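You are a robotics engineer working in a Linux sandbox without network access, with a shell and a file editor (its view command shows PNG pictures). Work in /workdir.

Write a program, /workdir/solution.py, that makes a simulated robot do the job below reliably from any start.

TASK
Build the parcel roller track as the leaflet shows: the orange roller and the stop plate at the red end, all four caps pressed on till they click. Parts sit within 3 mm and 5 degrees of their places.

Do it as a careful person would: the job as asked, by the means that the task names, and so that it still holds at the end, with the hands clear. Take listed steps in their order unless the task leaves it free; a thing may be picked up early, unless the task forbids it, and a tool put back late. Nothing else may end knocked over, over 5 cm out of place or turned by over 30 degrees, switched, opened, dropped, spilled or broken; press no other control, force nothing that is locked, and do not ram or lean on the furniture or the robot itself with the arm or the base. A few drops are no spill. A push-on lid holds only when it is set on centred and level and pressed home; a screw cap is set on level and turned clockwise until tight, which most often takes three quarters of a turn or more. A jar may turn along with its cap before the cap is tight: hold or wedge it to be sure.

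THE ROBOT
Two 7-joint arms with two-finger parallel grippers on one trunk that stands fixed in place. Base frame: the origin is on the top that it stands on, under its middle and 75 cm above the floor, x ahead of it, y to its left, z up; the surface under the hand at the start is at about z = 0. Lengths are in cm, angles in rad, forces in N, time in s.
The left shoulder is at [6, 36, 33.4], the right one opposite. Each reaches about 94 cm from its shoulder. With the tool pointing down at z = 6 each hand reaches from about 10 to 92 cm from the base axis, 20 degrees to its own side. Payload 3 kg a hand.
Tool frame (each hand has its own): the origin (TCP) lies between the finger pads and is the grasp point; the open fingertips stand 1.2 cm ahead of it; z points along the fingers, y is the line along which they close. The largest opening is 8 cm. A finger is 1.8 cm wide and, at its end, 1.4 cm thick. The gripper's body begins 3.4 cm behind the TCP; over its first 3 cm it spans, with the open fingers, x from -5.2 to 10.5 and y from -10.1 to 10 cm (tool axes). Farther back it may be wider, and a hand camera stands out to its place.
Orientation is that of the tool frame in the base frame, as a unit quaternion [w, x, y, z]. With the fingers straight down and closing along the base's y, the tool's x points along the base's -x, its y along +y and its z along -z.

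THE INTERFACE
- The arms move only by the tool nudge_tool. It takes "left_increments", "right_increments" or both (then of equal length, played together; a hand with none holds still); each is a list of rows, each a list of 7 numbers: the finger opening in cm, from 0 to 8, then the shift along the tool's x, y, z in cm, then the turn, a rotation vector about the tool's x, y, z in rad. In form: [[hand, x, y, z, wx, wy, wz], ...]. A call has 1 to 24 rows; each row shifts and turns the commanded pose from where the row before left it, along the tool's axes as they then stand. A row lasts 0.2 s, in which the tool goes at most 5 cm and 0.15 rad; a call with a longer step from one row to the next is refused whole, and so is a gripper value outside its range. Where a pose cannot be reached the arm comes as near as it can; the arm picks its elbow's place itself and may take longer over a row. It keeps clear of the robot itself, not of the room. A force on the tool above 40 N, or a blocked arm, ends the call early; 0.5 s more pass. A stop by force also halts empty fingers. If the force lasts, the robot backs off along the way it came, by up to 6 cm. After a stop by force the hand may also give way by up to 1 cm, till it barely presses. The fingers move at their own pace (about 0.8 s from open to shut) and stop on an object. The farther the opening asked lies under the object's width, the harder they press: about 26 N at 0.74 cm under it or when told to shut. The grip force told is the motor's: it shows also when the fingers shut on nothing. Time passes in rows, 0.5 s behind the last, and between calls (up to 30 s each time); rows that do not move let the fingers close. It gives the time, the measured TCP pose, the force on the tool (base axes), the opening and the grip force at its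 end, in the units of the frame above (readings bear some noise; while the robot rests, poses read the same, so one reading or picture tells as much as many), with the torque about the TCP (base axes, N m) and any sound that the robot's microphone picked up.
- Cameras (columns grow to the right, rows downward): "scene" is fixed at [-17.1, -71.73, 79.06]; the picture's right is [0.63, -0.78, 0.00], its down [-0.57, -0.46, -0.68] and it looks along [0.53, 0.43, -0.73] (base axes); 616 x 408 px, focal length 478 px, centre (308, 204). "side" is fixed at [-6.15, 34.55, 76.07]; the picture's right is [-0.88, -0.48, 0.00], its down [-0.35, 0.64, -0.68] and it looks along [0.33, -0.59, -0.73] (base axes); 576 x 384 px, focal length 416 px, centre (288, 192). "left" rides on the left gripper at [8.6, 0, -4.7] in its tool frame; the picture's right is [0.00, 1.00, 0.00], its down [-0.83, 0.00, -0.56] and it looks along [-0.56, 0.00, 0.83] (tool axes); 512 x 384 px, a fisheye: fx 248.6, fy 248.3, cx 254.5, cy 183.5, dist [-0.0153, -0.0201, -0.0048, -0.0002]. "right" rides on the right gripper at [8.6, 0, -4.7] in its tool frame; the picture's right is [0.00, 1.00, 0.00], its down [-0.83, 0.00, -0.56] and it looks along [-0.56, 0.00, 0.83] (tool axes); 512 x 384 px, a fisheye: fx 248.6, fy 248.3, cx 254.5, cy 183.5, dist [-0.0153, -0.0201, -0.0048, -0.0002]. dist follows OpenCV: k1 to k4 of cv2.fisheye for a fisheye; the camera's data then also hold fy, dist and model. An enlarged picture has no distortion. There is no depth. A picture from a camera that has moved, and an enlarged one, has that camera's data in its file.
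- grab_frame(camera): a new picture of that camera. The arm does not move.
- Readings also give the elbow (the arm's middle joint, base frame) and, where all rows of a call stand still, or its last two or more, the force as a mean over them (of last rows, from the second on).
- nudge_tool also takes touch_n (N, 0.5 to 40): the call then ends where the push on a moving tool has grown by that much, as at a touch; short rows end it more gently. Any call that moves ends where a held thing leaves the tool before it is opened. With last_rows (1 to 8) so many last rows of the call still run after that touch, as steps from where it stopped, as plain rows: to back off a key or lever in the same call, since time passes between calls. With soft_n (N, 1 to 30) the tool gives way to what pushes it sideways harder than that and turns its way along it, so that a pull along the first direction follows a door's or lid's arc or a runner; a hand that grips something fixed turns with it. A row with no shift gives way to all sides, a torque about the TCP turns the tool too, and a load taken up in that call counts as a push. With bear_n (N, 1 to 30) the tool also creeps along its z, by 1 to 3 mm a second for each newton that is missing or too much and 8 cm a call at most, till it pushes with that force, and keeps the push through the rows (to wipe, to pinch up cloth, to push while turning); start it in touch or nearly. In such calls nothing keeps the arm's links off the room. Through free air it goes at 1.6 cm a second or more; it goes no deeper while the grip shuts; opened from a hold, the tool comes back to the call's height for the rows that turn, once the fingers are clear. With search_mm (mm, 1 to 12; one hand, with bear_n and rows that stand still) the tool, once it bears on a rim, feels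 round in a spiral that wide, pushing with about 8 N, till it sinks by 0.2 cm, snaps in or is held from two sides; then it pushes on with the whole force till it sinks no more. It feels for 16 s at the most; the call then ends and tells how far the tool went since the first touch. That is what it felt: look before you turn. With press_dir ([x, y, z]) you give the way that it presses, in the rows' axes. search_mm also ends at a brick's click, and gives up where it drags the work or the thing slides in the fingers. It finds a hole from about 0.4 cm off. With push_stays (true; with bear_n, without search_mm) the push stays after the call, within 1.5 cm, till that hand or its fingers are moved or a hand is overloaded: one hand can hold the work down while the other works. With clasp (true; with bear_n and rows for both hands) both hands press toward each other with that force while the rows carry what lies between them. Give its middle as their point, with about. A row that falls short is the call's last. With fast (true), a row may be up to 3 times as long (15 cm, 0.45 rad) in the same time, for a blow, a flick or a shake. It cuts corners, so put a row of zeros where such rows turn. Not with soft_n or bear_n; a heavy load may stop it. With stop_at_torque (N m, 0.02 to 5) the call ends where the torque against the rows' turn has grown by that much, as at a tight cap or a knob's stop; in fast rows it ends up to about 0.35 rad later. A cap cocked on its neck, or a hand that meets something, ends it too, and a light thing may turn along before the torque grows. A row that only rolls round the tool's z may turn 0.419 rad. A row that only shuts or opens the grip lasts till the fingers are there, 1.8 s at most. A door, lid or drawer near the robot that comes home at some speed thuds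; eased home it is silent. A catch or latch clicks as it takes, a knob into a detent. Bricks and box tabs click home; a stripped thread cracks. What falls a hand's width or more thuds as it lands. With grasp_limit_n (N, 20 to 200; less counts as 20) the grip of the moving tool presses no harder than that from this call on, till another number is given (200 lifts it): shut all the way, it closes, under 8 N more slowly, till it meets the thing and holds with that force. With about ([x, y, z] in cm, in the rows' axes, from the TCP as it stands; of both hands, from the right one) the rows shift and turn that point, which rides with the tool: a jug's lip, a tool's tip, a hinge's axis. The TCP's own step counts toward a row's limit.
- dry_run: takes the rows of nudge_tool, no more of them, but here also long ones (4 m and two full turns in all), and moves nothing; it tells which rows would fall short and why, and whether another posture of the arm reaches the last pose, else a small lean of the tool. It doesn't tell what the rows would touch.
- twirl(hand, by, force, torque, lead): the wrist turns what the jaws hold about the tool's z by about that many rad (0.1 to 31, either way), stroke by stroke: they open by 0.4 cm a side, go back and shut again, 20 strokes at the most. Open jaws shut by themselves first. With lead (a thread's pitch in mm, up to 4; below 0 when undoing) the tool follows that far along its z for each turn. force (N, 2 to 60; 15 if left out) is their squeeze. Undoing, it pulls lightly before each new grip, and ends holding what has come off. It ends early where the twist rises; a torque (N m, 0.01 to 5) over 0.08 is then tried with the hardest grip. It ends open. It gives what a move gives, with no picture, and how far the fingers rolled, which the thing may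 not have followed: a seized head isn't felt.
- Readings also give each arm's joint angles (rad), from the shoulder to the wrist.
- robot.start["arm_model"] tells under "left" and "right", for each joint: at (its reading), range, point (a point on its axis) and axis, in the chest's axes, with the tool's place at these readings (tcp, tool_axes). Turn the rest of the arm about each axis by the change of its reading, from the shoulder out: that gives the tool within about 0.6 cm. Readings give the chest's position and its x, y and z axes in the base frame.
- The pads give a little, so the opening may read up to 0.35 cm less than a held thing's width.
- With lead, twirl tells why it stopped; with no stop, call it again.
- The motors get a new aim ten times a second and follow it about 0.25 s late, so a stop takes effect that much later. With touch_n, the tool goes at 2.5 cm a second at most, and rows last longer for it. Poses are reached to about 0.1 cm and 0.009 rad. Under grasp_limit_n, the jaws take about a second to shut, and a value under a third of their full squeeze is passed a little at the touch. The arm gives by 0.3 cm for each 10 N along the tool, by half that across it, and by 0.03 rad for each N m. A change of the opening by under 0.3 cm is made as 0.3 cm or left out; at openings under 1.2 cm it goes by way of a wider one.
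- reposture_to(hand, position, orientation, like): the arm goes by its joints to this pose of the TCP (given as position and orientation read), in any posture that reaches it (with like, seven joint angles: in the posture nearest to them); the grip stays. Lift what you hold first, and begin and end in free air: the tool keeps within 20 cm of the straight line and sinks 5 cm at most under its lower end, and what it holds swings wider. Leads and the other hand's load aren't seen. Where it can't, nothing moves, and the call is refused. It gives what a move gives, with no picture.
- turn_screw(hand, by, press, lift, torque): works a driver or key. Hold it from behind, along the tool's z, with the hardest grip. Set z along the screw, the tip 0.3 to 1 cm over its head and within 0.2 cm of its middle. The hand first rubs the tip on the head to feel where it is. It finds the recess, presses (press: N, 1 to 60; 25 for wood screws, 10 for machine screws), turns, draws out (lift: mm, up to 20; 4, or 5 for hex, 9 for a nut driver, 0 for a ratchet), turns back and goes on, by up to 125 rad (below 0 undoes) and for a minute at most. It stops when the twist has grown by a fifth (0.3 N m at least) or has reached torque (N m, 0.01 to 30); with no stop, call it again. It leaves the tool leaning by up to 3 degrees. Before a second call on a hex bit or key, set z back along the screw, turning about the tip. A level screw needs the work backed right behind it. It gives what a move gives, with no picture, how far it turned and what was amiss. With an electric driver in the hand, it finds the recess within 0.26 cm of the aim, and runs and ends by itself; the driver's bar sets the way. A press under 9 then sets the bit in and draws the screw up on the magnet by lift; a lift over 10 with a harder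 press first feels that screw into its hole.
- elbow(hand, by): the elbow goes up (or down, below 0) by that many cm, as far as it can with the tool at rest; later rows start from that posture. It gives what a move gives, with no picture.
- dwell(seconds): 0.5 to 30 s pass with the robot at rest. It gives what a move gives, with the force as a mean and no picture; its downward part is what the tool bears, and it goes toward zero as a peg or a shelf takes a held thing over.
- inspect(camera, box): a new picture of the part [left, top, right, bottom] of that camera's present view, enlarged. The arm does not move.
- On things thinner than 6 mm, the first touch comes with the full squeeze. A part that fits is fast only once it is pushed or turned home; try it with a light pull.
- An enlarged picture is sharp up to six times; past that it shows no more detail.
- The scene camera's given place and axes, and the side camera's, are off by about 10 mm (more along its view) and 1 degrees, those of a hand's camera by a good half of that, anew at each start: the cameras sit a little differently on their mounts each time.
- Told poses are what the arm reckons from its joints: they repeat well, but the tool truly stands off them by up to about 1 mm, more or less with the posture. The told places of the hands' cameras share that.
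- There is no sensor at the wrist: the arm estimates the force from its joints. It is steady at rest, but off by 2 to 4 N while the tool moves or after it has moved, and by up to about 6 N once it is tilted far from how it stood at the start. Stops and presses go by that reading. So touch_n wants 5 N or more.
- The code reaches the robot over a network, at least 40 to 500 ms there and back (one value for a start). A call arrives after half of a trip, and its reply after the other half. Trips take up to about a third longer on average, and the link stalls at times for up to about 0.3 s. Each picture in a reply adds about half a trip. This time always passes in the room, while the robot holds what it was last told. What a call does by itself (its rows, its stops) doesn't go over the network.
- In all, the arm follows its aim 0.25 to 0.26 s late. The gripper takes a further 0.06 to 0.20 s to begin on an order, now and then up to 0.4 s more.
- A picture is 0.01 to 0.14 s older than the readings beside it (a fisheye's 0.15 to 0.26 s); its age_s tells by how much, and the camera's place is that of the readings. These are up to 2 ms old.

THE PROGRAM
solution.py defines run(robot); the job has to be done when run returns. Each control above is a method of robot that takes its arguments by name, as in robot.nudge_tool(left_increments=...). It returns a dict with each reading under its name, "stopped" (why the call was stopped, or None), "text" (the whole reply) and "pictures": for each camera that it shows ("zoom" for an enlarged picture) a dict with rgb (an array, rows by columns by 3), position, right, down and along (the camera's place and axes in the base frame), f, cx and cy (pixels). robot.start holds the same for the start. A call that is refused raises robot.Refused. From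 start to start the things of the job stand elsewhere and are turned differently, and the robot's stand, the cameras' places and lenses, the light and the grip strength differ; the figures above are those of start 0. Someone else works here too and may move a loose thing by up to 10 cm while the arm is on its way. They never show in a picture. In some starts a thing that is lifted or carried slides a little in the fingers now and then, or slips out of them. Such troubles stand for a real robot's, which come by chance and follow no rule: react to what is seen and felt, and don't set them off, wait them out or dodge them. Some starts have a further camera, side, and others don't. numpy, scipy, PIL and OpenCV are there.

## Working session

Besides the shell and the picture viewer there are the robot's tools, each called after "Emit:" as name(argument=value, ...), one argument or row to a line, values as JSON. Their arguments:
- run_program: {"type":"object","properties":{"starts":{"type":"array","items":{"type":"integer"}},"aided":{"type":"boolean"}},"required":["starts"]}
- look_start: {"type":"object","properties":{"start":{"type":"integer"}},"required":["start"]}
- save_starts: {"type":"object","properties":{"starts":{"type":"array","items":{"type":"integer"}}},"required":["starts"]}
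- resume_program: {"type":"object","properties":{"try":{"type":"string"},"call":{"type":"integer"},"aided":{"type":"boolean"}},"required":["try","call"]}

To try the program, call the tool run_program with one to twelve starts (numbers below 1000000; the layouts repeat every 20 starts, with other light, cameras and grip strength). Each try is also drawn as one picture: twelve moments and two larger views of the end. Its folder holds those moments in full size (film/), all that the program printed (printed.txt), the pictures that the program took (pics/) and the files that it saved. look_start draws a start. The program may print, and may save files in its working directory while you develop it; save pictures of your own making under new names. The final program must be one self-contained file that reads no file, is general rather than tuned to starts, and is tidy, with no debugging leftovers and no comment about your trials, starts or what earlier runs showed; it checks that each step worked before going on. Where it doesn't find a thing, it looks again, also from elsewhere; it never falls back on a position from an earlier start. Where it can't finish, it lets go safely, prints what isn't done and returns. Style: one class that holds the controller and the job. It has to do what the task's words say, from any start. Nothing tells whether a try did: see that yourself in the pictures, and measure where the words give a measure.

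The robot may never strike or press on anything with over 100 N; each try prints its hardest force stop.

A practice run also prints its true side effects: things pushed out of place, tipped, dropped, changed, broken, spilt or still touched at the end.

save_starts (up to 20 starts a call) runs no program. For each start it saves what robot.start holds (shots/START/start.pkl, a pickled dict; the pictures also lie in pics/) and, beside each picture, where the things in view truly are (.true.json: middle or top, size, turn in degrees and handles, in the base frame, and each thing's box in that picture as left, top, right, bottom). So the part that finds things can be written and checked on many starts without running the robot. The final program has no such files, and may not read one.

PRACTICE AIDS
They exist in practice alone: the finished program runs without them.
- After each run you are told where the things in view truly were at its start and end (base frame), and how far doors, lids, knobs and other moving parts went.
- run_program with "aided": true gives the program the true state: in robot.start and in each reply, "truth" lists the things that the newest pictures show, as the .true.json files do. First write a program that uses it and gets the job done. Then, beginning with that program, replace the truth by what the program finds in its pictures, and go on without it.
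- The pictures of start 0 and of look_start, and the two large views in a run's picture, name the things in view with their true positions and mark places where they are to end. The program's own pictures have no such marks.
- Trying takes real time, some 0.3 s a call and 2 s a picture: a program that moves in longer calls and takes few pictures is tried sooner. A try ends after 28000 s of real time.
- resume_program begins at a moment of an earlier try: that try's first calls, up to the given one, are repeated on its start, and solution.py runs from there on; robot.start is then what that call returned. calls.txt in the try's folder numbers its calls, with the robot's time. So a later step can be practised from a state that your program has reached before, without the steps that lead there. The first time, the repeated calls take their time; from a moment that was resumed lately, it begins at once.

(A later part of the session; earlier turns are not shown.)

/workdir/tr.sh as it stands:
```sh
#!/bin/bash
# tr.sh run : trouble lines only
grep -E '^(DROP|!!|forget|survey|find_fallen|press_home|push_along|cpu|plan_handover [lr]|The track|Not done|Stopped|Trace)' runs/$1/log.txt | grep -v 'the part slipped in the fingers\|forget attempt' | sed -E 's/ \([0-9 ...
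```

```bash
cd /workdir && cat src/c_find.py
```

```text
# ----------------------------------------------------------------------------------- parts

SAME = [np.eye(4)]
END_FOR_END = [np.eye(4), turn("z", 180)]
ROLLED = [flip @ turn("x", angle) for angle in (0, -20, 20) for flip in END_FOR_END]
SPUN = [turn("z", angle) for angle in range(0, 360, 10)]
ON_SIDE, OVERTURNED = turn("x", 90), turn("x", 180)
TUMBLED = SAME + [OVERTURNED] + [turn("z", yaw) @ turn("y", tilt)
                                 for tilt in (45, 90, 135) for yaw in range(0, 360, 45)]
PAD_MIDDLE = 0.3        # ahead of the TCP
FINGER_TIP = 1.2


def side_grips(width, offsets, heights, pitches, leans=(0,), frame=np.eye(4)):
    """Grips across the y axis of a frame on a part; the first choices cost least.

    `take` is the tool's pose in the part's frame when the fingers close, `span` apart. They
    may lean then; the part lines up with the pads, and the tool holds it at the pose `hold`.
    """
    grips = []
    for x, z, pitch, lean in product(offsets, heights, pitches, leans):
        at, angled = frame @ shift(x, 0, z), hand_pose((0, 0, 0), 0, pitch) @ shift(z=-PAD_MIDDLE)
        cost = 0.06 * x ** 2 + 2 * abs(z - heights[0]) + 0.04 * abs(pitch - pitches[0])
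        grips.append(Record(cost=cost + 0.15 * abs(lean), pitch=pitch, width=width,
                            span=width + 0.025 * abs(lean), hold=at @ angled,
                            take=at @ turn("x", lean) @ angled))
    return grips


def fallen_grips(rest, width, height, offsets, pitches, leans=(0, 10, -10), depth=1.9):
    """Grips on a part that lies turned by `rest`, as deep as the ground allows."""
    grips = []
    for flip, pitch in product(END_FOR_END, pitches):
        tips = 0.9 * (np.cos(np.radians(pitch)) + abs(np.sin(np.radians(pitch))))
        deep = tips + max(0.15 - height / 2, height / 2 - depth)
        heights = (deep, deep + 0.35) if height > 1 else (deep,)
        grips += side_grips(width, offsets, heights, (pitch,), leans, inverse(rest) @ flip)
    return grips


def ball_grips(pose, bed):
    """Grips along and across the bed that take a cap as if it were a ball, however it is turned."""
    frames = [inverse(pose) @ shift(*place_of(pose)) @ turn("z", heading(bed) + yaw)
              for yaw in range(0, 360, 90)]
    grips = [grip for frame in frames
             for grip in side_grips(1.9, (0,), (0.5, 0.7, 0.9, 1.1), (0, 20), frame=frame)]
    for grip in grips:
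        grip.span = 2.6
    return grips


def ramp_grips(depth):
    """One finger tip takes the low face over the given depth, the other pad the high one."""
    def pose(x, yaw, lean):
        tip = (0.55 + depth) * np.cos(np.radians(lean)) - 2.1 * np.sin(np.radians(lean))
        return shift(x, 0, 0.4) @ turn("x", lean) @ hand_pose((0, 0, FINGER_TIP - tip), yaw)

    return [Record(cost=0.1 * x ** 2 + 0.15 * lean - 3 * (depth - 0.6), pitch=0, width=4.2,
                   span=4.2 * np.cos(np.radians(lean)) + 2.3 * np.sin(np.radians(lean)),
                   hold=pose(x, yaw, 0), take=pose(x, yaw, lean))
            for x, yaw, lean in product(np.arange(-3.5, 3.6, 0.7), (0, 180), range(0, 25, 3))]


def kind(name, shape, colour, block, twins=SAME, grips=(), spare_grips=(), falls=(), entry=0.0,
         drop=0.0, round_about="", top=(0, 0), stand=None, lift=0.0):
    """Describes a kind of part.

    `block` is the length, width and height that it shows, `twins` are the turns that leave it
    unchanged, and `falls` those in which it may come to lie. `grips` serve to put it in its
    seat, `spare_grips` only to move it. It meets the track at the height `entry` over its
    seat, is guided well enough to be let go at the height `drop`, and can be pressed on at the
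    place `top`. At first it may wait in a `stand`, which holds it `lift` over the board.
    """
    return Record(name=name, shape=shape, colour=colour, block=block, twins=twins, grips=grips,
                  spare_grips=spare_grips, rests=[np.eye(4), *falls], entry=entry, drop=drop,
                  top=(*top, block[2] / 2), stand=stand, lift=lift,
                  turns_that_show=np.array([axis != round_about for axis in "xyz"]))


def roller_kind(colour):
    return kind(colour + " roller", roller_shape(colour), colour, (10, 2.2, 2.5), ROLLED,
                side_grips(2.5, (0, 1, -1, 2, -2), (0.1, 0.35, 0.6), (32, 35, 28, 22, 12)),
                side_grips(2.5, (0, 2, 4, -2, -4), (0.35, 0.7), (20, 0, 40)),
                entry=2.15, round_about="x", stand=stand_shape(5.8, 0.3, 3.3, -1.5), lift=0.25)


LONG_OFFSETS = (0, 1.5, -1.5, 2.3, -2.3, 3.2, -3.2, 4.5, -4.5)
END_OFFSETS = (6, -6, 8, 10, 12, 13.4)
BED = kind("bed", bed_shape(), "grey", (31, 15.1, BED_THICKNESS))
BARE_BED = make_shape(BED.shape.pieces[:1], spacing=0.5)        # without its pins
LEAFLET = kind("leaflet", leaflet_shape(), "grey", (42, 5, 0.2))
RAIL = kind("rail", rail_shape(), "metal", (28.6, 1.4, 2.8), END_FOR_END,
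            side_grips(1.4, LONG_OFFSETS, (0.6, 0.85), (33, 36, 29, 24)),
            side_grips(1.4, END_OFFSETS, (0.2,), (30, 10))
            + fallen_grips(ON_SIDE, 2.8, 1.4, (2.15, 6.4, 10.1), (25, 5))
            + fallen_grips(OVERTURNED, 1.4, 2.8, (2.15, 6.4, 10.1), (25, 5)),
            [ON_SIDE, OVERTURNED], PIN_TOP, top=(2.15, 0))
BAR = kind("guide bar", bar_shape(), "yellow", (28.6, 1.4, 2.2), END_FOR_END,
           side_grips(1.4, LONG_OFFSETS[:-2], (0.4, 0.6), (33, 36, 29, 24)),
           side_grips(1.4, END_OFFSETS, (0.4,), (30, 10))
           + fallen_grips(ON_SIDE, 2.2, 1.4, (3, 6, 9, 12), (25, 5)),
           [ON_SIDE], PIN_TOP - 2.8)
BLUE_ROLLER, ORANGE_ROLLER = roller_kind("blue"), roller_kind("orange")
PLATE = kind("stop plate", plate_shape(), "red", (10, 0.7, 6.2), END_FOR_END,
             side_grips(0.6, (0, 1, 2, 3), (2.3, 2.6), (28, 33, 22), (0, 4, -4, 8, -8)),
             fallen_grips(ON_SIDE, 6.2, 0.6, (2, 3.6), (0, 10), (0,)),
             [ON_SIDE], 2.8, stand=stand_shape(3.4, 0.45, 1.2, -3.3), lift=0.2)
RAMP = kind("ramp", ramp_shape(), "green", (10, 4.2, 3.1), SAME, ramp_grips(0.6),
            ramp_grips(1.1) + fallen_grips(turn("x", -90), 3.1, 4.2, (2, 3.6), (20, 0), (0,))
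            + fallen_grips(OVERTURNED, 4.2, 3.1, (2, 3.6), (20, 0), (0, 10, -10, 20, -20), 1.1),
            [turn("x", -90), turn("x", 148)], 2.8, 2.4, top=(0, 0.7))
CAP = kind("cap", cap_shape(), "black", (1.8, 1.8, 1.7), SPUN,
           side_grips(2.0, (0,), (0.6,), (30, 22, 37, 44, 49, 10, 0, -8)),
           fallen_grips(turn("y", 90), 2.0, 2.0, (0,), (-9, 45, 15), (0,))
           + fallen_grips(OVERTURNED, 2.0, 1.7, (0,), (-9, 45), (0,)),
           [turn("y", 90), OVERTURNED], 1.2, 0.45, "z")
KINDS = PLATE, RAMP, BAR, RAIL, BLUE_ROLLER, ORANGE_ROLLER, CAP
LONG = RAIL, BAR


def steps_of_leaflet(near):
    """Each part and its seat in the bed's frame, in the order of the leaflet.

    `near` is the sign of the side that lies toward the robot.
    """
    rows = near * RAIL_GAP, -near * RAIL_GAP
    across = turn("z", -90)
    steps = [(RAIL, shift(0, y, 1.4)) for y in rows]
    steps += [(ORANGE_ROLLER, shift(SLOTS[5], 0, 1.9) @ across)]
    steps += [(BLUE_ROLLER, shift(x, 0, 1.9) @ across) for x in SLOTS[4:0:-1]]
    steps += [(RAMP, shift(SLOTS[0] - 1.1, 0, 1.55) @ across)]
    steps += [(PLATE, shift(SLOTS[6], 0, 3.1) @ across)]
    steps += [(BAR, shift(0, y, 3.9)) for y in rows]
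    steps += [(CAP, shift(x, y, 5.85)) for y in rows for x in (PIN_REACH, -PIN_REACH)]
    return [Record(kind=part, seat=seat, part=None) for part, seat in steps]


def misfit(part_kind, pose, goal):
    """How far the ends of a part are from where they should be, in the goal's axes."""
    high = part_kind.shape.bounds.corners.max(axis=0)
    ends = np.outer((-1, 1), (0, 0, high[2]) if part_kind is CAP else (high[0], 0, 0))
    return np.abs(apply(inverse(goal) @ pose, ends) - ends).max(axis=0)


def levelled(part_kind, pose):
    """The pose of a round part, turned about its axis so that its y axis lies level."""
    if part_kind.turns_that_show.all():
        return pose
    axis = "xyz"[np.argmin(part_kind.turns_that_show)]
    spun = [pose @ turn(axis, angle) for angle in range(0, 360, 2)]
    return min(spun, key=lambda pose: abs(pose[2, 1]) - 0.01 * pose[2, 2])


# ------------------------------------------------------------------------------ searching

SEARCH_AREA = (6.0, 60.0, -84.0, 36.0)      # x from, to, y from, to
CELL = 0.25
LAYER = 0.5


def area_round(place, reach):
    x, y, _ = np.round(place)
    return x - reach, x + reach, y - reach, y + reach


def beyond(area, places):
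    """How far places lie outside an area."""
    flat = np.asarray(places)[:, :2]
    return np.abs(flat - np.clip(flat, area[::2], area[1::2])).sum(axis=1)


def evidence(views, colour, levels, blockers, lookalikes=(), area=SEARCH_AREA):
    """A map from above of where a block between two levels could have the given colour.

    A view tells nothing where it shows a blocker before the place or a lookalike behind it.
    For black things the bed is a lookalike wherever it lies bare.
    """
    bed = [item for item in blockers if item.shape is BED.shape and colour == "black"]
    on_bed = [item for item in blockers if not among(item, bed)]
    xs, ys = np.meshgrid(np.arange(*area[:2], CELL), np.arange(*area[2:], CELL))
    total, weight = np.full(xs.shape, 0.003), np.full(xs.shape, 0.01)
    for view in views:
        eye, match, known = place_of(view.pose), np.ones(xs.shape), np.ones(xs.shape)
        for z in levels:
            points = np.stack([xs, ys, np.full(xs.shape, z)], axis=2)
            pixels = project(view, points.reshape(-1, 3))
            known *= in_picture(view, pixels).reshape(xs.shape)
            rgb = colours_at(view, pixels.reshape(*xs.shape, 2))
            match = np.minimum(match, likeness(rgb, colour, view.white))
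        coarse = points[1::2, 1::2]
        covered = hidden(eye, coarse.reshape(-1, 3), [*view.gripper, *blockers], 0.2)
        behind = 2 * coarse.reshape(-1, 3) - eye
        covered |= hidden(eye, behind, lookalikes, 0.2)
        bare = np.flatnonzero(hidden(eye, behind, bed, 0.2))
        covered[bare] |= ~hidden(eye, behind[bare], on_bed, -0.15)
        known *= cv2.resize(np.float32(covered.reshape(coarse.shape[:2])), xs.shape[::-1]) < 0.1
        known *= (25 / np.linalg.norm(points - eye, axis=2)) ** 3
        total += known * match
        weight += known
    return np.float32(total / weight), xs, ys


def block_places(views, colour, size, floor, blockers, count):
    """The likeliest poses of a coloured block that lies on a level."""
    length, width, height = size
    levels = floor + height * np.array([1.0] if colour == "metal" else [0.8, 0.2])
    shown, xs, ys = evidence(views, colour, levels, blockers)
    half = np.ceil((np.hypot(length, width) / 2 + 1.5) / CELL)
    across, down = np.meshgrid(*[np.arange(-half, half + 1) * CELL] * 2)
    best, angles = np.full(shown.shape, -1.0), np.zeros(shown.shape)
    for angle in np.arange(0, np.pi, 1.0 / length):
        a = np.abs(across * np.cos(angle) + down * np.sin(angle)) - length / 2
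        b = np.abs(down * np.cos(angle) - across * np.sin(angle)) - width / 2
        inside = ramp_up(-np.maximum(a, b), 0, CELL)
        ring = np.abs(np.maximum(a, b) - 0.8) < 0.5
        score = cv2.filter2D(shown, -1, inside / inside.sum() - 0.8 * ring / ring.sum())
        angles[score > best] = angle
        best = np.maximum(best, score)
    places = []
    while len(places) < count and best.max() > 0.25:
        at = np.unravel_index(np.argmax(best), best.shape)
        pose = shift(xs[at], ys[at], floor + height / 2) @ turn("z", np.degrees(angles[at]))
        places.append(pose)
        local = np.abs(apply(inverse(pose), np.stack([xs, ys, 0 * xs], axis=2)))
        best[(local[..., 0] < 0.7 * length + 0.3) & (local[..., 1] < width / 2 + 0.9)] = -1
    return places


def colour_probes(part_kind, rest, random):
    """Points of a lying part that show its colour, and points round it that do not."""
    corners = apply(rest, part_kind.shape.bounds.corners)
    low, high = corners.min(axis=0), corners.max(axis=0)
    points = random.uniform(low - (1.3, 1.3, 0), high + (1.3, 1.3, 0), (6000, 3))
    depth = np.min([depth_in(solid, apply(inverse(rest), points))
                    for solid in part_kind.shape.pieces if solid.colour], axis=0)
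    inner = points[(depth < 0) & (depth > -0.3)][:90]
    outer = points[(depth > 0.6) & (depth < 1.3)][:90]
    if part_kind.colour == "metal":
        inner[:, 2] = outer[:, 2] = high[2]
    return inner, outer, low[2]


def likely_poses(views, part_kind, others, area, doubtful=()):
    """Poses in which a part, lying in any way, fills the places that show its colour.

    Gives a few for each way to rest, the best first. Colour near doubtful poses counts less.
    """
    colour = "bright" if part_kind.colour == "metal" else part_kind.colour
    lookalikes = [item for item in others if item.shape is part_kind.shape or item.shape.radius > 20]
    layers = [evidence(views, colour, [z], others, lookalikes, area) for z in np.arange(0, 10, LAYER)]
    volume, (_, xs, ys) = np.stack([layer[0].T for layer in layers], axis=2), layers[0]
    for pose in doubtful:
        volume[np.hypot(xs - pose[0, 3], ys - pose[1, 3]).T < 3] *= 0.5
    origin, cell = np.array([area[0], area[2], 0]), np.array([CELL, CELL, LAYER])
    random = np.random.default_rng(0)
    chance = np.float64(volume.ravel()) ** 6 + 1e-12
    length = part_kind.block[0]
    found = []
    for rest in part_kind.rests:
        inner, outer, bottom = colour_probes(part_kind, rest, random)

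        def score(places, turns):
            def mean(points):
                cells = (places[:, None] + points @ turns.inv().as_matrix() - origin) / cell
                values = map_coordinates(volume, cells.reshape(-1, 3).T, order=1, mode="nearest")
                return values.reshape(len(places), -1).mean(axis=1)

            tilt = 1 - turns.as_matrix()[:, 2, 2]
            sunk = np.maximum(0, -0.1 - places[:, 2] - bottom)
            astray = beyond(area, places) + beyond(SEARCH_AREA, places)
            return mean(inner) - 0.6 * mean(outer) - 0.01 * places[:, 2] - 0.3 * tilt - sunk - astray

        count = 12000
        tilts = random.normal(size=(count, 3)) * (0.2, min(0.2, 2 / length), 0)
        turns = Rotation.from_rotvec(np.outer(random.uniform(0, 2 * np.pi, count), UP)) \
            * Rotation.from_rotvec(tilts)
        seeds = np.unravel_index(random.choice(len(chance), count, p=chance / chance.sum()), volume.shape)
        places = origin + np.transpose(seeds) * cell - turns.apply(random.choice(inner, count))
        order = np.argsort(-score(places, turns))
        groups = np.c_[places[:, :2] // 1.5, turns.apply((1, 0, 0))[:, :2] > 0][order]
        best = order[np.sort(np.unique(groups, axis=0, return_index=True)[1])[:200]]
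        places, quaternions = places[best], turns[best].as_quat()
        scores = score(places, Rotation.from_quat(quaternions))
        for size in np.geomspace(1.0, 0.08, 90):
            turns = Rotation.from_quat(quaternions)
            steps = size * random.normal(size=(len(places), 6)) * (random.random((len(places), 6)) < 0.4)
            new_places = places + turns.apply(steps[:, :3] * (0.4 + 0.1 * length, 0.6, 0.8))
            new_turns = turns * Rotation.from_rotvec(steps[:, 3:] * (0.2, 1 / length, 1 / length))
            new_scores = score(new_places, new_turns)
            better = new_scores > scores
            places[better], scores[better] = new_places[better], new_scores[better]
            quaternions[better] = new_turns.as_quat()[better]
        for _ in range(8):
            k = np.argmax(scores)
            pose = motion(np.r_[places[k], Rotation.from_quat(quaternions[k]).as_rotvec()])
            found.append(Record(score=scores[k], pose=pose @ rest))
            same_way = (Rotation.from_quat(quaternions).apply((1, 0, 0)) @ pose[:3, 0] > 0.8) | (length < 2)
            scores[(np.linalg.norm(places - places[k], axis=1) < 1 + 0.15 * length) & same_way] = -1
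    return [guess.pose for guess in sorted(found, key=lambda guess: -guess.score) if guess.score > 0.15]


def fit_freely(views, part_kind, guesses, others):
    """Fits a part from each of some rough poses; gives the results, the best first."""
    length, fits = part_kind.block[0], []
    spread = np.array([0.3, 0.3, 0.3, 0.12, min(0.2, 0.5 / length), min(0.2, 0.5 / length)])
    if part_kind is CAP:
        spread[3:] = 0.2
    spread[3:] *= part_kind.turns_that_show + 0.001
    for pose in guesses:
        for share in (1.0, 0.4):
            found = fit(views, [thing(part_kind.shape, pose)], others, share * spread, pose)
            pose = found.pose
        fits.append(found)
    return sorted(fits, key=lambda found: -found.merit)[:3]


def best_views(views, point, count):
    """The views that show a point from nearest."""
    showing = [view for view in views if in_picture(view, project(view, [point]), 15)[0]]
    return sorted(showing, key=lambda view: np.linalg.norm(place_of(view.pose) - point))[:count]
```

```bash
cd /workdir && ls runs | tail -15; cat src/z_dev.py; cat ed.py; cat lg.sh; cat fl.py
```

```text
029_start18
030_start15
030_start16
030_start17
030_start18
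031_start19
031_start20
031_start21
031_start25
031_start31
031_start32
031_start33
031_start34
031_start35
031_start38


# ---- development wrapper
import sys as _sys, pickle as _pk, time as _tm, traceback as _tb
_B=[None]; _TR=[None]
def _f(a,n=2): return '['+' '.join(('%.'+str(n)+'f')%x for x in np.ravel(a))+']'
def _ang(T):
    a=Rotation.from_matrix((T@turn("y",180))[:3,:3]).as_euler("ZYX",degrees=True); return a
def _ps(T): return _f(place_of(T))+_f(_ang(T),0)
def _truth(item):
    T=_TR[0]
    if not T or not hasattr(item,'kind'): return ''
    key={'rail':'rail','guide bar':'bar','blue roller':'blue','orange roller':'orange','stop plate':'stop','ramp':'ramp','cap':'cap'}[item.kind.name]
    T=[t for t in T if key in t['name'] and 'yaw' in t and 'tilt' in t]
    if not T: return ' T none'
    t=min(T,key=lambda t:np.linalg.norm(t['centre']-place_of(item.pose)))
    return ' T%s y%s t%s'%(t['centre'],t['yaw'],t['tilt'])
class _Robot:
    def __init__(s,r): s.r=r; s.start=r.start; s.Refused=r.Refused; s.n=0; s.rec=[('start',{},{a:b for a,b in r.start.items() if a not in('pictures','truth')})]
    def __getattr__(s,name):
        def call(**k):
            s.n+=1
            try: out=getattr(s.r,name)(**k)
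            except s.Refused as e: print('  #%d REFUSED'%s.n,name,str(e)[:200]); s.rec.append((name,k,str(e))); raise
            s.rec.append((name,k,{a:b for a,b in out.items() if a not in('pictures','truth')})); s.last=out
            if out.get('truth'): T=out['truth']; _TR[0]=T['things'] if isinstance(T,dict) else T
            if name=='dry_run':
                if 'every row is in reach' not in out['text']: print('  #%d dry'%s.n,out['text'][:260].replace('\n',' '))
            elif name not in('grab_frame','inspect','dwell'):
                ex=[l for l in out['text'].split('\n') if not l.startswith(('left','right_','right joints','chest','clock','stops so far'))]
                ex=' '.join(ex).replace('the force on the tool changed by as much as was asked','TOUCH').split('; the commanded')[0]
                arm=_B[0].arm; d=arm.side; p=_B[0].pose_of.__func__(Record(reading=out),arm)
                print('  #%d %.0fs %s%s F%s op%.2f J%s %s'%(s.n,out['clock'],d[0].upper(),_ps(p),_f(out[d+'_contact_force'],0),out[d+'_opening'],_f(out[d+'_joint angles'],1),ex[:300]))
            return out
        return call
def _wrap(name,after):
    f=getattr(TrackBuilder,name,None)
    if f is None: return
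    def g(s,*a,**k):
        t=_tm.process_time(); _FITS.clear()
        try: r=f(s,*a,**k)
        except RuntimeError as e:
            if not getattr(e,'told',0): print('!!',name,'#%d'%s.robot.n,e,' '.join(_FITS[-6:])); e.told=1
            raise
        m=after(s,r,*a)
        if m is not None: print(name,m,'(%.1fs)'%(_tm.process_time()-t) if _tm.process_time()-t>1.5 else '')
        return r
    setattr(TrackBuilder,name,g)
_FITS=[]; _LAST=['']; _fit=fit
def fit(*a,**k):
    r=_fit(*a,**k); _LAST[0]='%.2f/%d'%(r.support,r.merit); _FITS.append(_LAST[0]); return r
def _pp(p): return '%s%s y%.1f t%.1f'%(p.kind.name if hasattr(p,'kind') else '',_f(place_of(p.pose)),heading(p.pose),np.degrees(np.arccos(np.clip(p.pose[2,2],-1,1))))
def _plan(s,r,*a): return 'NONE' if r is None else '%s %s cost %.1f take%s put%s hold%s'%(r.take.arm.side,_pp(r.take.part),r.cost,_ps(r.take.hand),_ps(r.put.hand),_ps(r.take.grip.hold))+(' meet%s %s'%(_ps(r.meeting@r.take.grip.hold),_ps(r.meeting@r.taking)) if r.meeting is not None else '')
_wrap('calibrate_on',lambda s,r,*a:' '.join(_FITS[-6:])+_pp(Record(pose=r[0]))+' mount'+_f(step_of(s.arm.mount),3))
_wrap('set_up',lambda s,r,*a:'missing %s leaflet '%[k.name for k in KINDS if s.missing(k)]+(_pp(s.leaflet) if s.leaflet else 'NONE')+'; '+'; '.join(_pp(p) for p in s.parts))
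_wrap('survey',lambda s,r,*a:'missing %s open %d'%([k.name for k in KINDS if s.missing(k)],len(s.open_steps())))
_wrap('forget',lambda s,r,p:_sys._getframe(2).f_code.co_name+' '+_pp(p)+' '+_LAST[0]); _wrap('push_along',lambda s,r,*a:str(r)); _wrap('press_home',lambda s,r,*a:str(r))
_wrap('find_fallen',lambda s,r,v,k,*a:'%s %s %s'%(k.name,r,_pp(s.parts[-1])+_truth(s.parts[-1]) if r else ''))
_wrap('locate_track',lambda s,r,*a:' '.join(_FITS)+' '+_pp(Record(pose=r)))
_wrap('locate_held',lambda s,r,*a:' '.join(_FITS[-3:])+' '+_pp(s.held)+' slid'+_f(place_of(s.arm.planned.hold@s.arm.grip))+_f(np.degrees(step_of(s.arm.planned.hold@s.arm.grip)[3:]),1)+_truth(s.held))
_wrap('workable_plan',_plan); _wrap('plan_handover',_plan)
_wrap('pick',lambda s,r,p:'%s %s %s'%(r,' '.join(_FITS),_truth(p.part)))
for _n in ('thread','slot_in'): _wrap(_n,lambda s,r,seat,*a:'%s h%s'%(r,_f(s.ends_over(seat))))
_wrap('press_from_above',lambda s,r,*a:'h%.2f %s'%(r,s.sounds))
_wrap('put_on_pin',lambda s,r,seat,*a:'%s h%.2f %s'%(r,s.height_over(seat),s.sounds))
_wrap('seated',lambda s,r,p,seat,*a:'%s %s %s%s'%(r,' '.join(_FITS),_pp(p),_truth(p)))
for _n in ('travel','align','place','do_step','set_down','recover','hand_over','attempt','put_away','close_on'): _wrap(_n,lambda *a:None)
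_SNAP=[]; _look=TrackBuilder.look
def look(s,*a,**k):
    a=[list(x) for x in a]; v=_look(s,*a,**k); a=a[0] if a else None; out=s.robot.last; A=s.arm
    _SNAP.append(dict(n=s.robot.n,why=_sys._getframe(1).f_code.co_name,pic={c:b for c,b in list(out['pictures'].values())[0].items() if c!='rgb'},box=a,hand=s.hand,opening=s.opening,mount=A.mount,white=A.white,offset=A.offset,side=A.side,
        bed=None if s.bed is None else s.bed.pose.copy(),leaflet=None if s.leaflet is None else s.leaflet.pose.copy(),grip=None if A.grip is None else A.grip.copy(),
        parts=[(p.kind.name,p.pose.copy(),'held' if p is s.held else 'placed' if any(p is t.part for t in s.steps) else 'loose') for p in s.parts],stands=[(k.name,t.pose.copy()) for t in s.stands for k in KINDS if k.stand is t.shape],truth=[(t['name'],list(t['centre']),t.get('yaw'),t.get('tilt')) for t in _TR[0] or [] if 'centre' in t]))
    return v
TrackBuilder.look=look
def _scenario(b): b.build()
#SCENARIO
def run(robot):
    real=_sys.stdout; _sys.stdout=open('log.txt','w',buffering=1); R=_Robot(robot); b=TrackBuilder(R); _B[0]=b; t=_tm.time()
    try: _scenario(b)
    except Exception: _tb.print_exc(file=_sys.stdout)
    print('cpu %.0f real %.0f'%(_tm.process_time(),_tm.time()-t))
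    _pk.dump(_SNAP,open('snap.pkl','wb'))
    _pk.dump([(n,k,o if isinstance(o,str) else {a:b for a,b in o.items() if a!='pictures'}) for n,k,o in R.rec],open('calls.pkl','wb'))
    _sys.stdout=real
    print('done',sum(s.part is not None for s in b.steps),'/15',*[l[3:60].strip()+';' for l in open('log.txt') if l.startswith(('!!','Stop','Trace'))][:8])
def sub(p,*pairs):
    p='/workdir/src/'+p+'.py'; s=open(p).read()
    for a,b in pairs:
        assert s.count(a)==1,(p,a,s.count(a)); s=s.replace(a,b)
    open(p,'w').write(s)
def between(p,a,b,new):
    p='/workdir/src/'+p+'.py'; s=open(p).read(); i=s.index(a); j=s.index(b,i+1); open(p,'w').write(s[:i]+new+s[j:])
#!/bin/bash
# lg.sh run [from-pattern] : vision/summary lines only
awk -v p="${2:-.}" '$0~p{f=1} f' runs/$1/log.txt | grep -v "^  #" | cut -c1-${W:-200}
exec(open('/workdir/ob.py').read())
def groups(run):
    S=snaps(run); L=[s for s in S.values()]; G=[]
    calls=pickle.load(open(f'/workdir/runs/{run}/calls.pkl','rb'))
    for i,s in enumerate(L):
        if s['why']=='close_up' and not any(st=='held' for _,_,st in s['parts']):
            if G and s['n']-G[-1][-1]['n']<9 and L[i-1] is G[-1][-1] and len(G[-1])<3: G[-1].append(s)
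            else: G.append([s])
    return S,G
def crop(v,p,half=3.2,size=250,g=.6):
    c=project(v,[p])[0]; r=half*v.focal[0]/np.linalg.norm(place_of(v.pose)-p); k=size/(2*r)
    M=np.array([[k,0,size/2-k*c[0]],[0,k,size/2-k*c[1]]]); return cv2.warpAffine(np.clip((v.rgb/255)**g*255,0,255).astype(np.uint8),M,(size,size),flags=cv2.INTER_CUBIC)
```

```bash
cd /workdir && for r in runs/031*; do echo "== $r"; ./tr.sh $(basename $r); done 2>&1 | head -120
```

```text
== runs/031_start19
survey missing [] open 0 
The track is built.
cpu 82 real 2171
== runs/031_start20
find_fallen cap True cap[34.14 -11.56 1.64] y91.0 t87.4 T[34.2, -11.7, 1.6] y-18.0 t86
survey missing [] open 4
forget set_down cap[29.75 1.32 2.02] y-118.9 t90.0 0.84/69 
find_fallen cap True cap[29.86 1.54 1.59] y90.8 t86.4 T[29.9, 1.4, 1.6] y-9.0 t86
survey missing [] open 1
!! pick #668 the part is no longer where it was 0.00/-63
find_fallen cap True cap[36.36 -1.27 1.62] y-75.0 t86.7 T[36.4, -1.4, 1.6] y-159.0 t86
survey missing [] open 1
forget set_down cap[29.75 1.32 2.28] y-90.0 t34.0 0.65/58 
find_fallen cap True cap[29.83 2.04 1.55] y101.7 t0.2 T[29.8, 1.9, 1.5] y-110.0 t0
survey missing [] open 1
survey missing [] open 0 
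The track is built.
cpu 133 real 2593
== runs/031_start21
survey missing [] open 0 
The track is built.
cpu 81 real 2108
== runs/031_start25
find_fallen rail True rail[29.53 -0.64 1.98] y172.8 t0.4 T[29.5, -0.7, 2.0] y-7.0 t0
survey missing [] open 14
!! close_on #347 the part is not between the fingers 
find_fallen ramp True ramp[39.90 -39.78 2.18] y-90.2 t0.3 T[39.8, -39.9, 2.2] y0.0 t0
survey missing [] open 8
!! pick #385 the part could not be lifted 
find_fallen ramp True ramp[39.49 -39.70 2.19] y-90.2 t0.3 T[39.4, -39.8, 2.2] y0.0 t0
survey missing [] open 8
forget survey stop plate[40.37 -13.41 3.87] y90.1 t0.0 0.47/47 
forget survey cap[35.89 -22.11 1.42] y-0.0 t0.0 0.00/-128 
find_fallen stop plate True stop plate[40.32 -12.32 3.95] y-90.0 t0.3 T[40.3, -12.4, 3.9] y0.0 t0
find_fallen ramp True ramp[38.63 -22.19 1.62] y178.8 t147.7 T[38.6, -22.3, 1.6] y89.0 t148
find_fallen cap True cap[33.37 -8.27 1.46] y-163.2 t0.1 T[33.3, -8.4, 1.5] y-96.0 t0
survey missing [] open 8
plan_handover right ramp[38.63 -22.19 1.62] y178.8 t147.7 cost 11.9 take[36.61 -22.93 3.06][179 0 -12] put[25.03 -11.20 5.75][-180 -0 0]
!! travel #529 there is no free way 
forget set_down ramp[29.85 1.29 2.12] y180.0 t0.0 0.88/332 
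find_fallen ramp True ramp[29.81 1.28 2.18] y179.5 t0.1 T[29.7, 1.2, 2.2] y-90.0 t0
survey missing [] open 8
survey missing [] open 0 
The track is built.
cpu 153 real 2650
== runs/031_start31
!! pick #404 the part is no longer where it was 0.00/-189
find_fallen guide bar True guide bar[31.46 -0.06 1.75] y-171.6 t0.2 T[31.6, -0.1, 1.7] y9.0 t0
survey missing [] open 5
survey missing [] open 0 
The track is built.
cpu 97 real 2246
== runs/031_start32
survey missing [] open 0 
The track is built.
cpu 83 real 1964
== runs/031_start33
survey missing [] open 0 
The track is built.
cpu 76 real 2222
== runs/031_start34
survey missing [] open 0 
The track is built.
cpu 79 real 1985
== runs/031_start35
survey missing [] open 0 
The track is built.
cpu 79 real 1800
== runs/031_start38
!! pick #303 the part is no longer where it was 0.05/-157
find_fallen ramp True ramp[41.06 -26.72 2.51] y-90.1 t1.6 T[41.0, -26.8, 2.2] y0.0 t0
survey missing [] open 8
!! pick #340 the part could not be lifted 
find_fallen ramp True ramp[40.79 -26.87 2.26] y-88.8 t0.4 T[40.7, -26.9, 2.2] y1.0 t0
survey missing [] open 8
find_fallen ramp True ramp[40.51 -27.10 2.23] y-89.4 t0.2 T[40.5, -27.1, 2.2] y1.0 t0
survey missing [] open 8
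find_fallen ramp True ramp[40.15 -27.12 2.28] y-89.4 t0.2 T[40.1, -27.1, 2.2] y1.0 t0
survey missing [] open 8
!! pick #469 the part could not be lifted 
find_fallen ramp True ramp[39.92 -27.09 2.66] y-88.8 t0.8 T[39.9, -27.1, 2.2] y2.0 t0
survey missing [] open 8
find_fallen ramp True ramp[39.60 -27.09 2.57] y-89.7 t1.8 T[39.6, -27.2, 2.2] y0.0 t0
survey missing [] open 8
find_fallen ramp True ramp[39.20 -27.25 2.27] y-90.0 t0.1 T[39.1, -27.2, 2.2] y0.0 t0
survey missing [] open 8
survey missing [] open 0 
The track is built.
cpu 158 real 2801
```

```bash
cd /workdir && awk '/#318 /{f=1} /#420 /{f=0} f' runs/031_start38/log.txt | sed -E 's/ J\[[^]]*\]//' | cut -c1-230 | head -70
```

```text
(no output)
```

```bash
cd /workdir && awk '/#33[0-9] /{f=1} /#440 /{f=0} f' runs/031_start25/log.txt | sed -E 's/ J\[[^]]*\]//' | cut -c1-230 | head -90
```

```text
  #332 456s R[22.78 -15.38 4.36][0 32 -0] F[0 1 -2] op2.89 
  #333 459s R[22.73 -15.41 9.33][0 32 -0] F[-0 0 -2] op2.89 
  #337 462s R[22.75 -22.37 11.34][-0 32 -0] F[-0 0 -2] op2.89 
seated True 0.96/306 0.95/293 blue roller[23.74 -15.31 3.30] y-0.1 t0.1 T[23.6, -15.4, 3.3] y-90.0 t90 
workable_plan right ramp[39.22 -32.89 2.12] y-90.2 t0.0 cost 8.6 take[39.20 -29.39 2.80][90 0 -6] put[27.13 -11.20 5.74][0 0 -0] hold[-3.50 0.00 0.45][180 -0 0] 
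  #342 470s R[39.23 -29.44 8.79][90 0 -6] F[0 0 -3] op5.49 
  #345 473s R[39.41 -29.41 6.38][90 0 -6] F[0 0 -2] op5.49 
  #346 476s R[39.27 -29.42 2.85][90 0 -6] F[-0 -0 -2] op5.49 
  #347 478s R[39.26 -29.42 2.85][90 0 -6] F[-0 -0 -2] op0.00 
!! close_on #347 the part is not between the fingers 
forget attempt ramp[39.22 -32.91 2.15] y-90.0 t0.1 0.97/202 
ramp: the part is not between the fingers
  #348 479s R[39.26 -29.42 2.84][90 0 -6] F[-0 -0 -2] op0.40 
  #349 481s R[39.28 -29.48 6.88][90 -0 -6] F[0 -0 -3] op0.40 
  #351 486s R[36.08 -51.96 25.99][0 34 -0] F[-1 0 -2] op0.40 
  #355 491s R[36.12 -23.96 26.07][-0 34 -0] F[-2 -0 -2] op0.40 
  #359 496s R[36.05 4.04 26.03][0 34 0] F[-1 0 -2] op0.40 
locate_track 0.91/323 0.93/330 0.88/320 [23.68 -23.97 1.37] y-90.0 t0.1 
  #364 506s R[42.12 -28.44 13.67][80 34 0] F[-0 -1 -2] op8.00 
  #369 512s R[42.59 -32.76 13.57][-0 34 -0] F[-1 2 -2] op8.00 
  #374 516s R[42.43 -46.81 13.60][-0 34 -0] F[1 1 -2] op8.00 
find_fallen ramp True ramp[39.90 -39.78 2.18] y-90.2 t0.3 T[39.8, -39.9, 2.2] y0.0 t0 (8.5s)
survey missing [] open 8 (9.9s)
workable_plan right ramp[39.90 -39.78 2.18] y-90.2 t0.3 cost 10.7 take[39.83 -40.48 2.97][90 0 -9] put[22.93 -11.20 5.75][0 0 -0] hold[0.70 0.00 0.45][180 -0 0] 
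  #379 529s R[39.87 -40.49 8.96][90 -0 -9] F[1 -1 -2] op5.60 
  #382 533s R[39.99 -40.52 6.49][90 0 -9] F[-2 0 -3] op5.60 
  #383 536s R[39.92 -40.51 2.97][90 -0 -9] F[-1 0 -2] op5.60 
  #384 537s R[39.89 -40.52 3.02][90 -0 -9] F[-0 0 0] op4.39 
  #385 539s R[39.89 -40.51 5.00][90 0 -9] F[2 1 17] op2.40 stopped in row 5 (right hand): TOUCH
!! pick #385 the part could not be lifted 
forget attempt ramp[39.83 -39.81 4.53] y-90.4 t9.4 0.87/197 
ramp: the part could not be lifted
  #386 540s R[39.90 -40.51 5.00][90 0 -9] F[2 -0 21] op2.40 
  #387 541s R[39.89 -40.51 5.00][90 0 -9] F[3 0 16] op2.40 
  #388 543s R[39.84 -40.50 5.09][90 0 -9] F[-0 0 -2] op2.91 
  #389 545s R[39.97 -40.56 8.63][90 -0 -10] F[-0 -1 -2] op2.91 
  #391 550s R[35.97 -51.99 26.11][-0 34 -0] F[0 2 -3] op2.91 
  #395 555s R[36.09 -23.98 26.02][-0 34 0] F[-1 0 -2] op2.91 
  #399 559s R[36.06 4.04 25.83][-0 34 -0] F[0 -0 -1] op2.91 
locate_track 0.92/327 0.92/330 0.88/319 [23.66 -23.96 1.36] y-90.1 t0.1 
  #404 570s R[41.85 -28.41 13.69][80 34 -0] F[0 0 -3] op8.00 
  #409 575s R[42.09 -32.78 13.64][-0 34 -0] F[-1 2 -2] op8.00 
  #414 580s R[42.14 -46.80 13.56][0 34 0] F[-1 1 -2] op8.00 
find_fallen ramp True ramp[39.49 -39.70 2.19] y-90.2 t0.3 T[39.4, -39.8, 2.2] y0.0 t0 (8.7s)
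survey missing [] open 8 (10.0s)
workable_plan right ramp[39.49 -39.70 2.19] y-90.2 t0.3 cost 10.2 take[39.45 -40.39 2.86][90 0 -6] put[22.93 -11.20 5.75][0 0 -0] hold[0.70 0.00 0.45][180 -0 0] 
  #419 592s R[39.47 -40.34 8.83][90 0 -6] F[-1 -0 -1] op5.50 
  #422 596s R[39.60 -40.45 6.31][90 -0 -6] F[-1 0 -1] op5.50 
  #423 598s R[39.47 -40.47 2.87][90 -0 -6] F[-0 -1 -2] op5.50 
  #424 600s R[39.48 -40.48 2.95][90 0 -6] F[-0 -1 1] op4.31 
  #425 602s R[39.51 -40.40 5.38][90 0 -6] F[-0 -0 -4] op4.15 
pick True   T[39.6, -39.8, 4.5] y0.0 t7 
  #427 606s R[37.28 -22.68 11.62][35 0 -3] F[-1 0 -1] op0.00 stopped in row 14 (right hand): the held thing left the tool
!! travel #427 the part slipped in the fingers 
forget attempt ramp[37.78 -22.18 11.16] y-145.1 t2.6 0.84/192 
ramp: the part slipped in the fingers
  #428 607s R[37.28 -22.68 11.62][35 0 -3] F[-0 0 -2] op0.00 
  #429 608s R[37.28 -22.68 11.61][35 0 -3] F[-0 0 -2] op0.00 
  #430 609s R[37.28 -22.68 11.61][35 0 -3] F[0 0 -2] op0.40 
  #431 612s R[37.23 -22.68 15.61][35 0 -3] F[-0 0 -3] op0.40 
  #433 615s R[36.10 4.02 26.02][0 34 0] F[-0 -0 -1] op0.40 
  #437 619s R[35.80 -24.04 26.06][0 34 0] F[-0 1 -3] op0.40 
  #441 624s R[35.83 -52.01 26.08][-1 34 -0] F[-1 1 -1] op0.40 
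locate_track 0.90/304 0.90/302 0.91/330 [23.67 -23.96 1.36] y-90.0 t0.1 
forget survey stop plate[40.37 -13.41 3.87] y90.1 t0.0 0.47/47 
forget survey cap[35.89 -22.11 1.42] y-0.0 t0.0 0.00/-128 
  #446 635s R[42.12 -1.43 13.71][80 34 0] F[-2 -1 -4] op7.99 
  #451 641s R[42.50 -5.81 13.70][-0 34 -0] F[-0 0 -3] op7.99 
  #456 645s R[42.51 -19.75 13.62][-0 34 -0] F[-0 1 -3] op7.99 
find_fallen stop plate True stop plate[40.32 -12.32 3.95] y-90.0 t0.3 T[40.3, -12.4, 3.9] y0.0 t0 (7.8s)
  #461 658s R[40.94 -11.09 13.62][81 34 0] F[-1 -2 -2] op7.99 
  #466 664s R[41.35 -15.49 13.56][-0 34 -0] F[-1 2 -2] op7.99 
  #471 668s R[41.26 -29.45 13.58][0 34 0] F[-1 1 -1] op7.99 
find_fallen ramp True ramp[38.63 -22.19 1.62] y178.8 t147.7 T[38.6, -22.3, 1.6] y89.0 t148 (8.9s)
  #476 681s R[42.40 -1.83 11.89][40 34 0] F[-1 -0 -3] op7.99 
  #481 686s R[36.02 -2.08 11.82][-0 34 -0] F[1 1 -2] op7.99 
  #486 690s R[36.03 -16.16 11.87][-0 34 -0] F[-1 1 -1] op7.99 
find_fallen cap True cap[33.37 -8.27 1.46] y-163.2 t0.1 T[33.3, -8.4, 1.5] y-96.0 t0 (8.4s)
survey missing [] open 8 (26.3s)
workable_plan NONE 
  #490 706s R[28.19 -66.14 35.74][-45 16 0] F[-1 -1 -2] op7.99 
plan_handover right ramp[38.63 -22.19 1.62] y178.8 t147.7 cost 11.9 take[36.61 -22.93 3.06][179 0 -12] put[25.03 -11.20 5.75][-180 -0 0] hold[2.00 0.00 -1.65][0 0 -180] meet[38.00 -1.65 28.00][-0 0 90] [34.60 0.45 28.00][0 0 -90] 
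  #494 713s R[42.43 -35.26 18.18][116 5 -8] F[-0 0 -2] op5.79 
  #495 716s R[36.88 -23.15 8.83][179 0 -12] F[-1 -0 -1] op5.79 
  #498 719s R[36.66 -22.84 6.62][179 0 -12] F[0 0 -1] op5.79 
  #499 722s R[36.57 -22.83 3.12][179 0 -12] F[0 0 -1] op5.79 
  #500 724s R[36.57 -22.84 3.15][179 0 -13] F[-1 -0 3] op4.48 
  #501 726s R[36.55 -22.89 5.57][179 0 -12] F[-0 1 -2] op4.46 
pick True   T[38.6, -22.4, 4.0] y89.0 t149 
  #502 728s R[36.51 -22.83 9.58][179 0 -12] F[0 -0 -3] op4.46 
```

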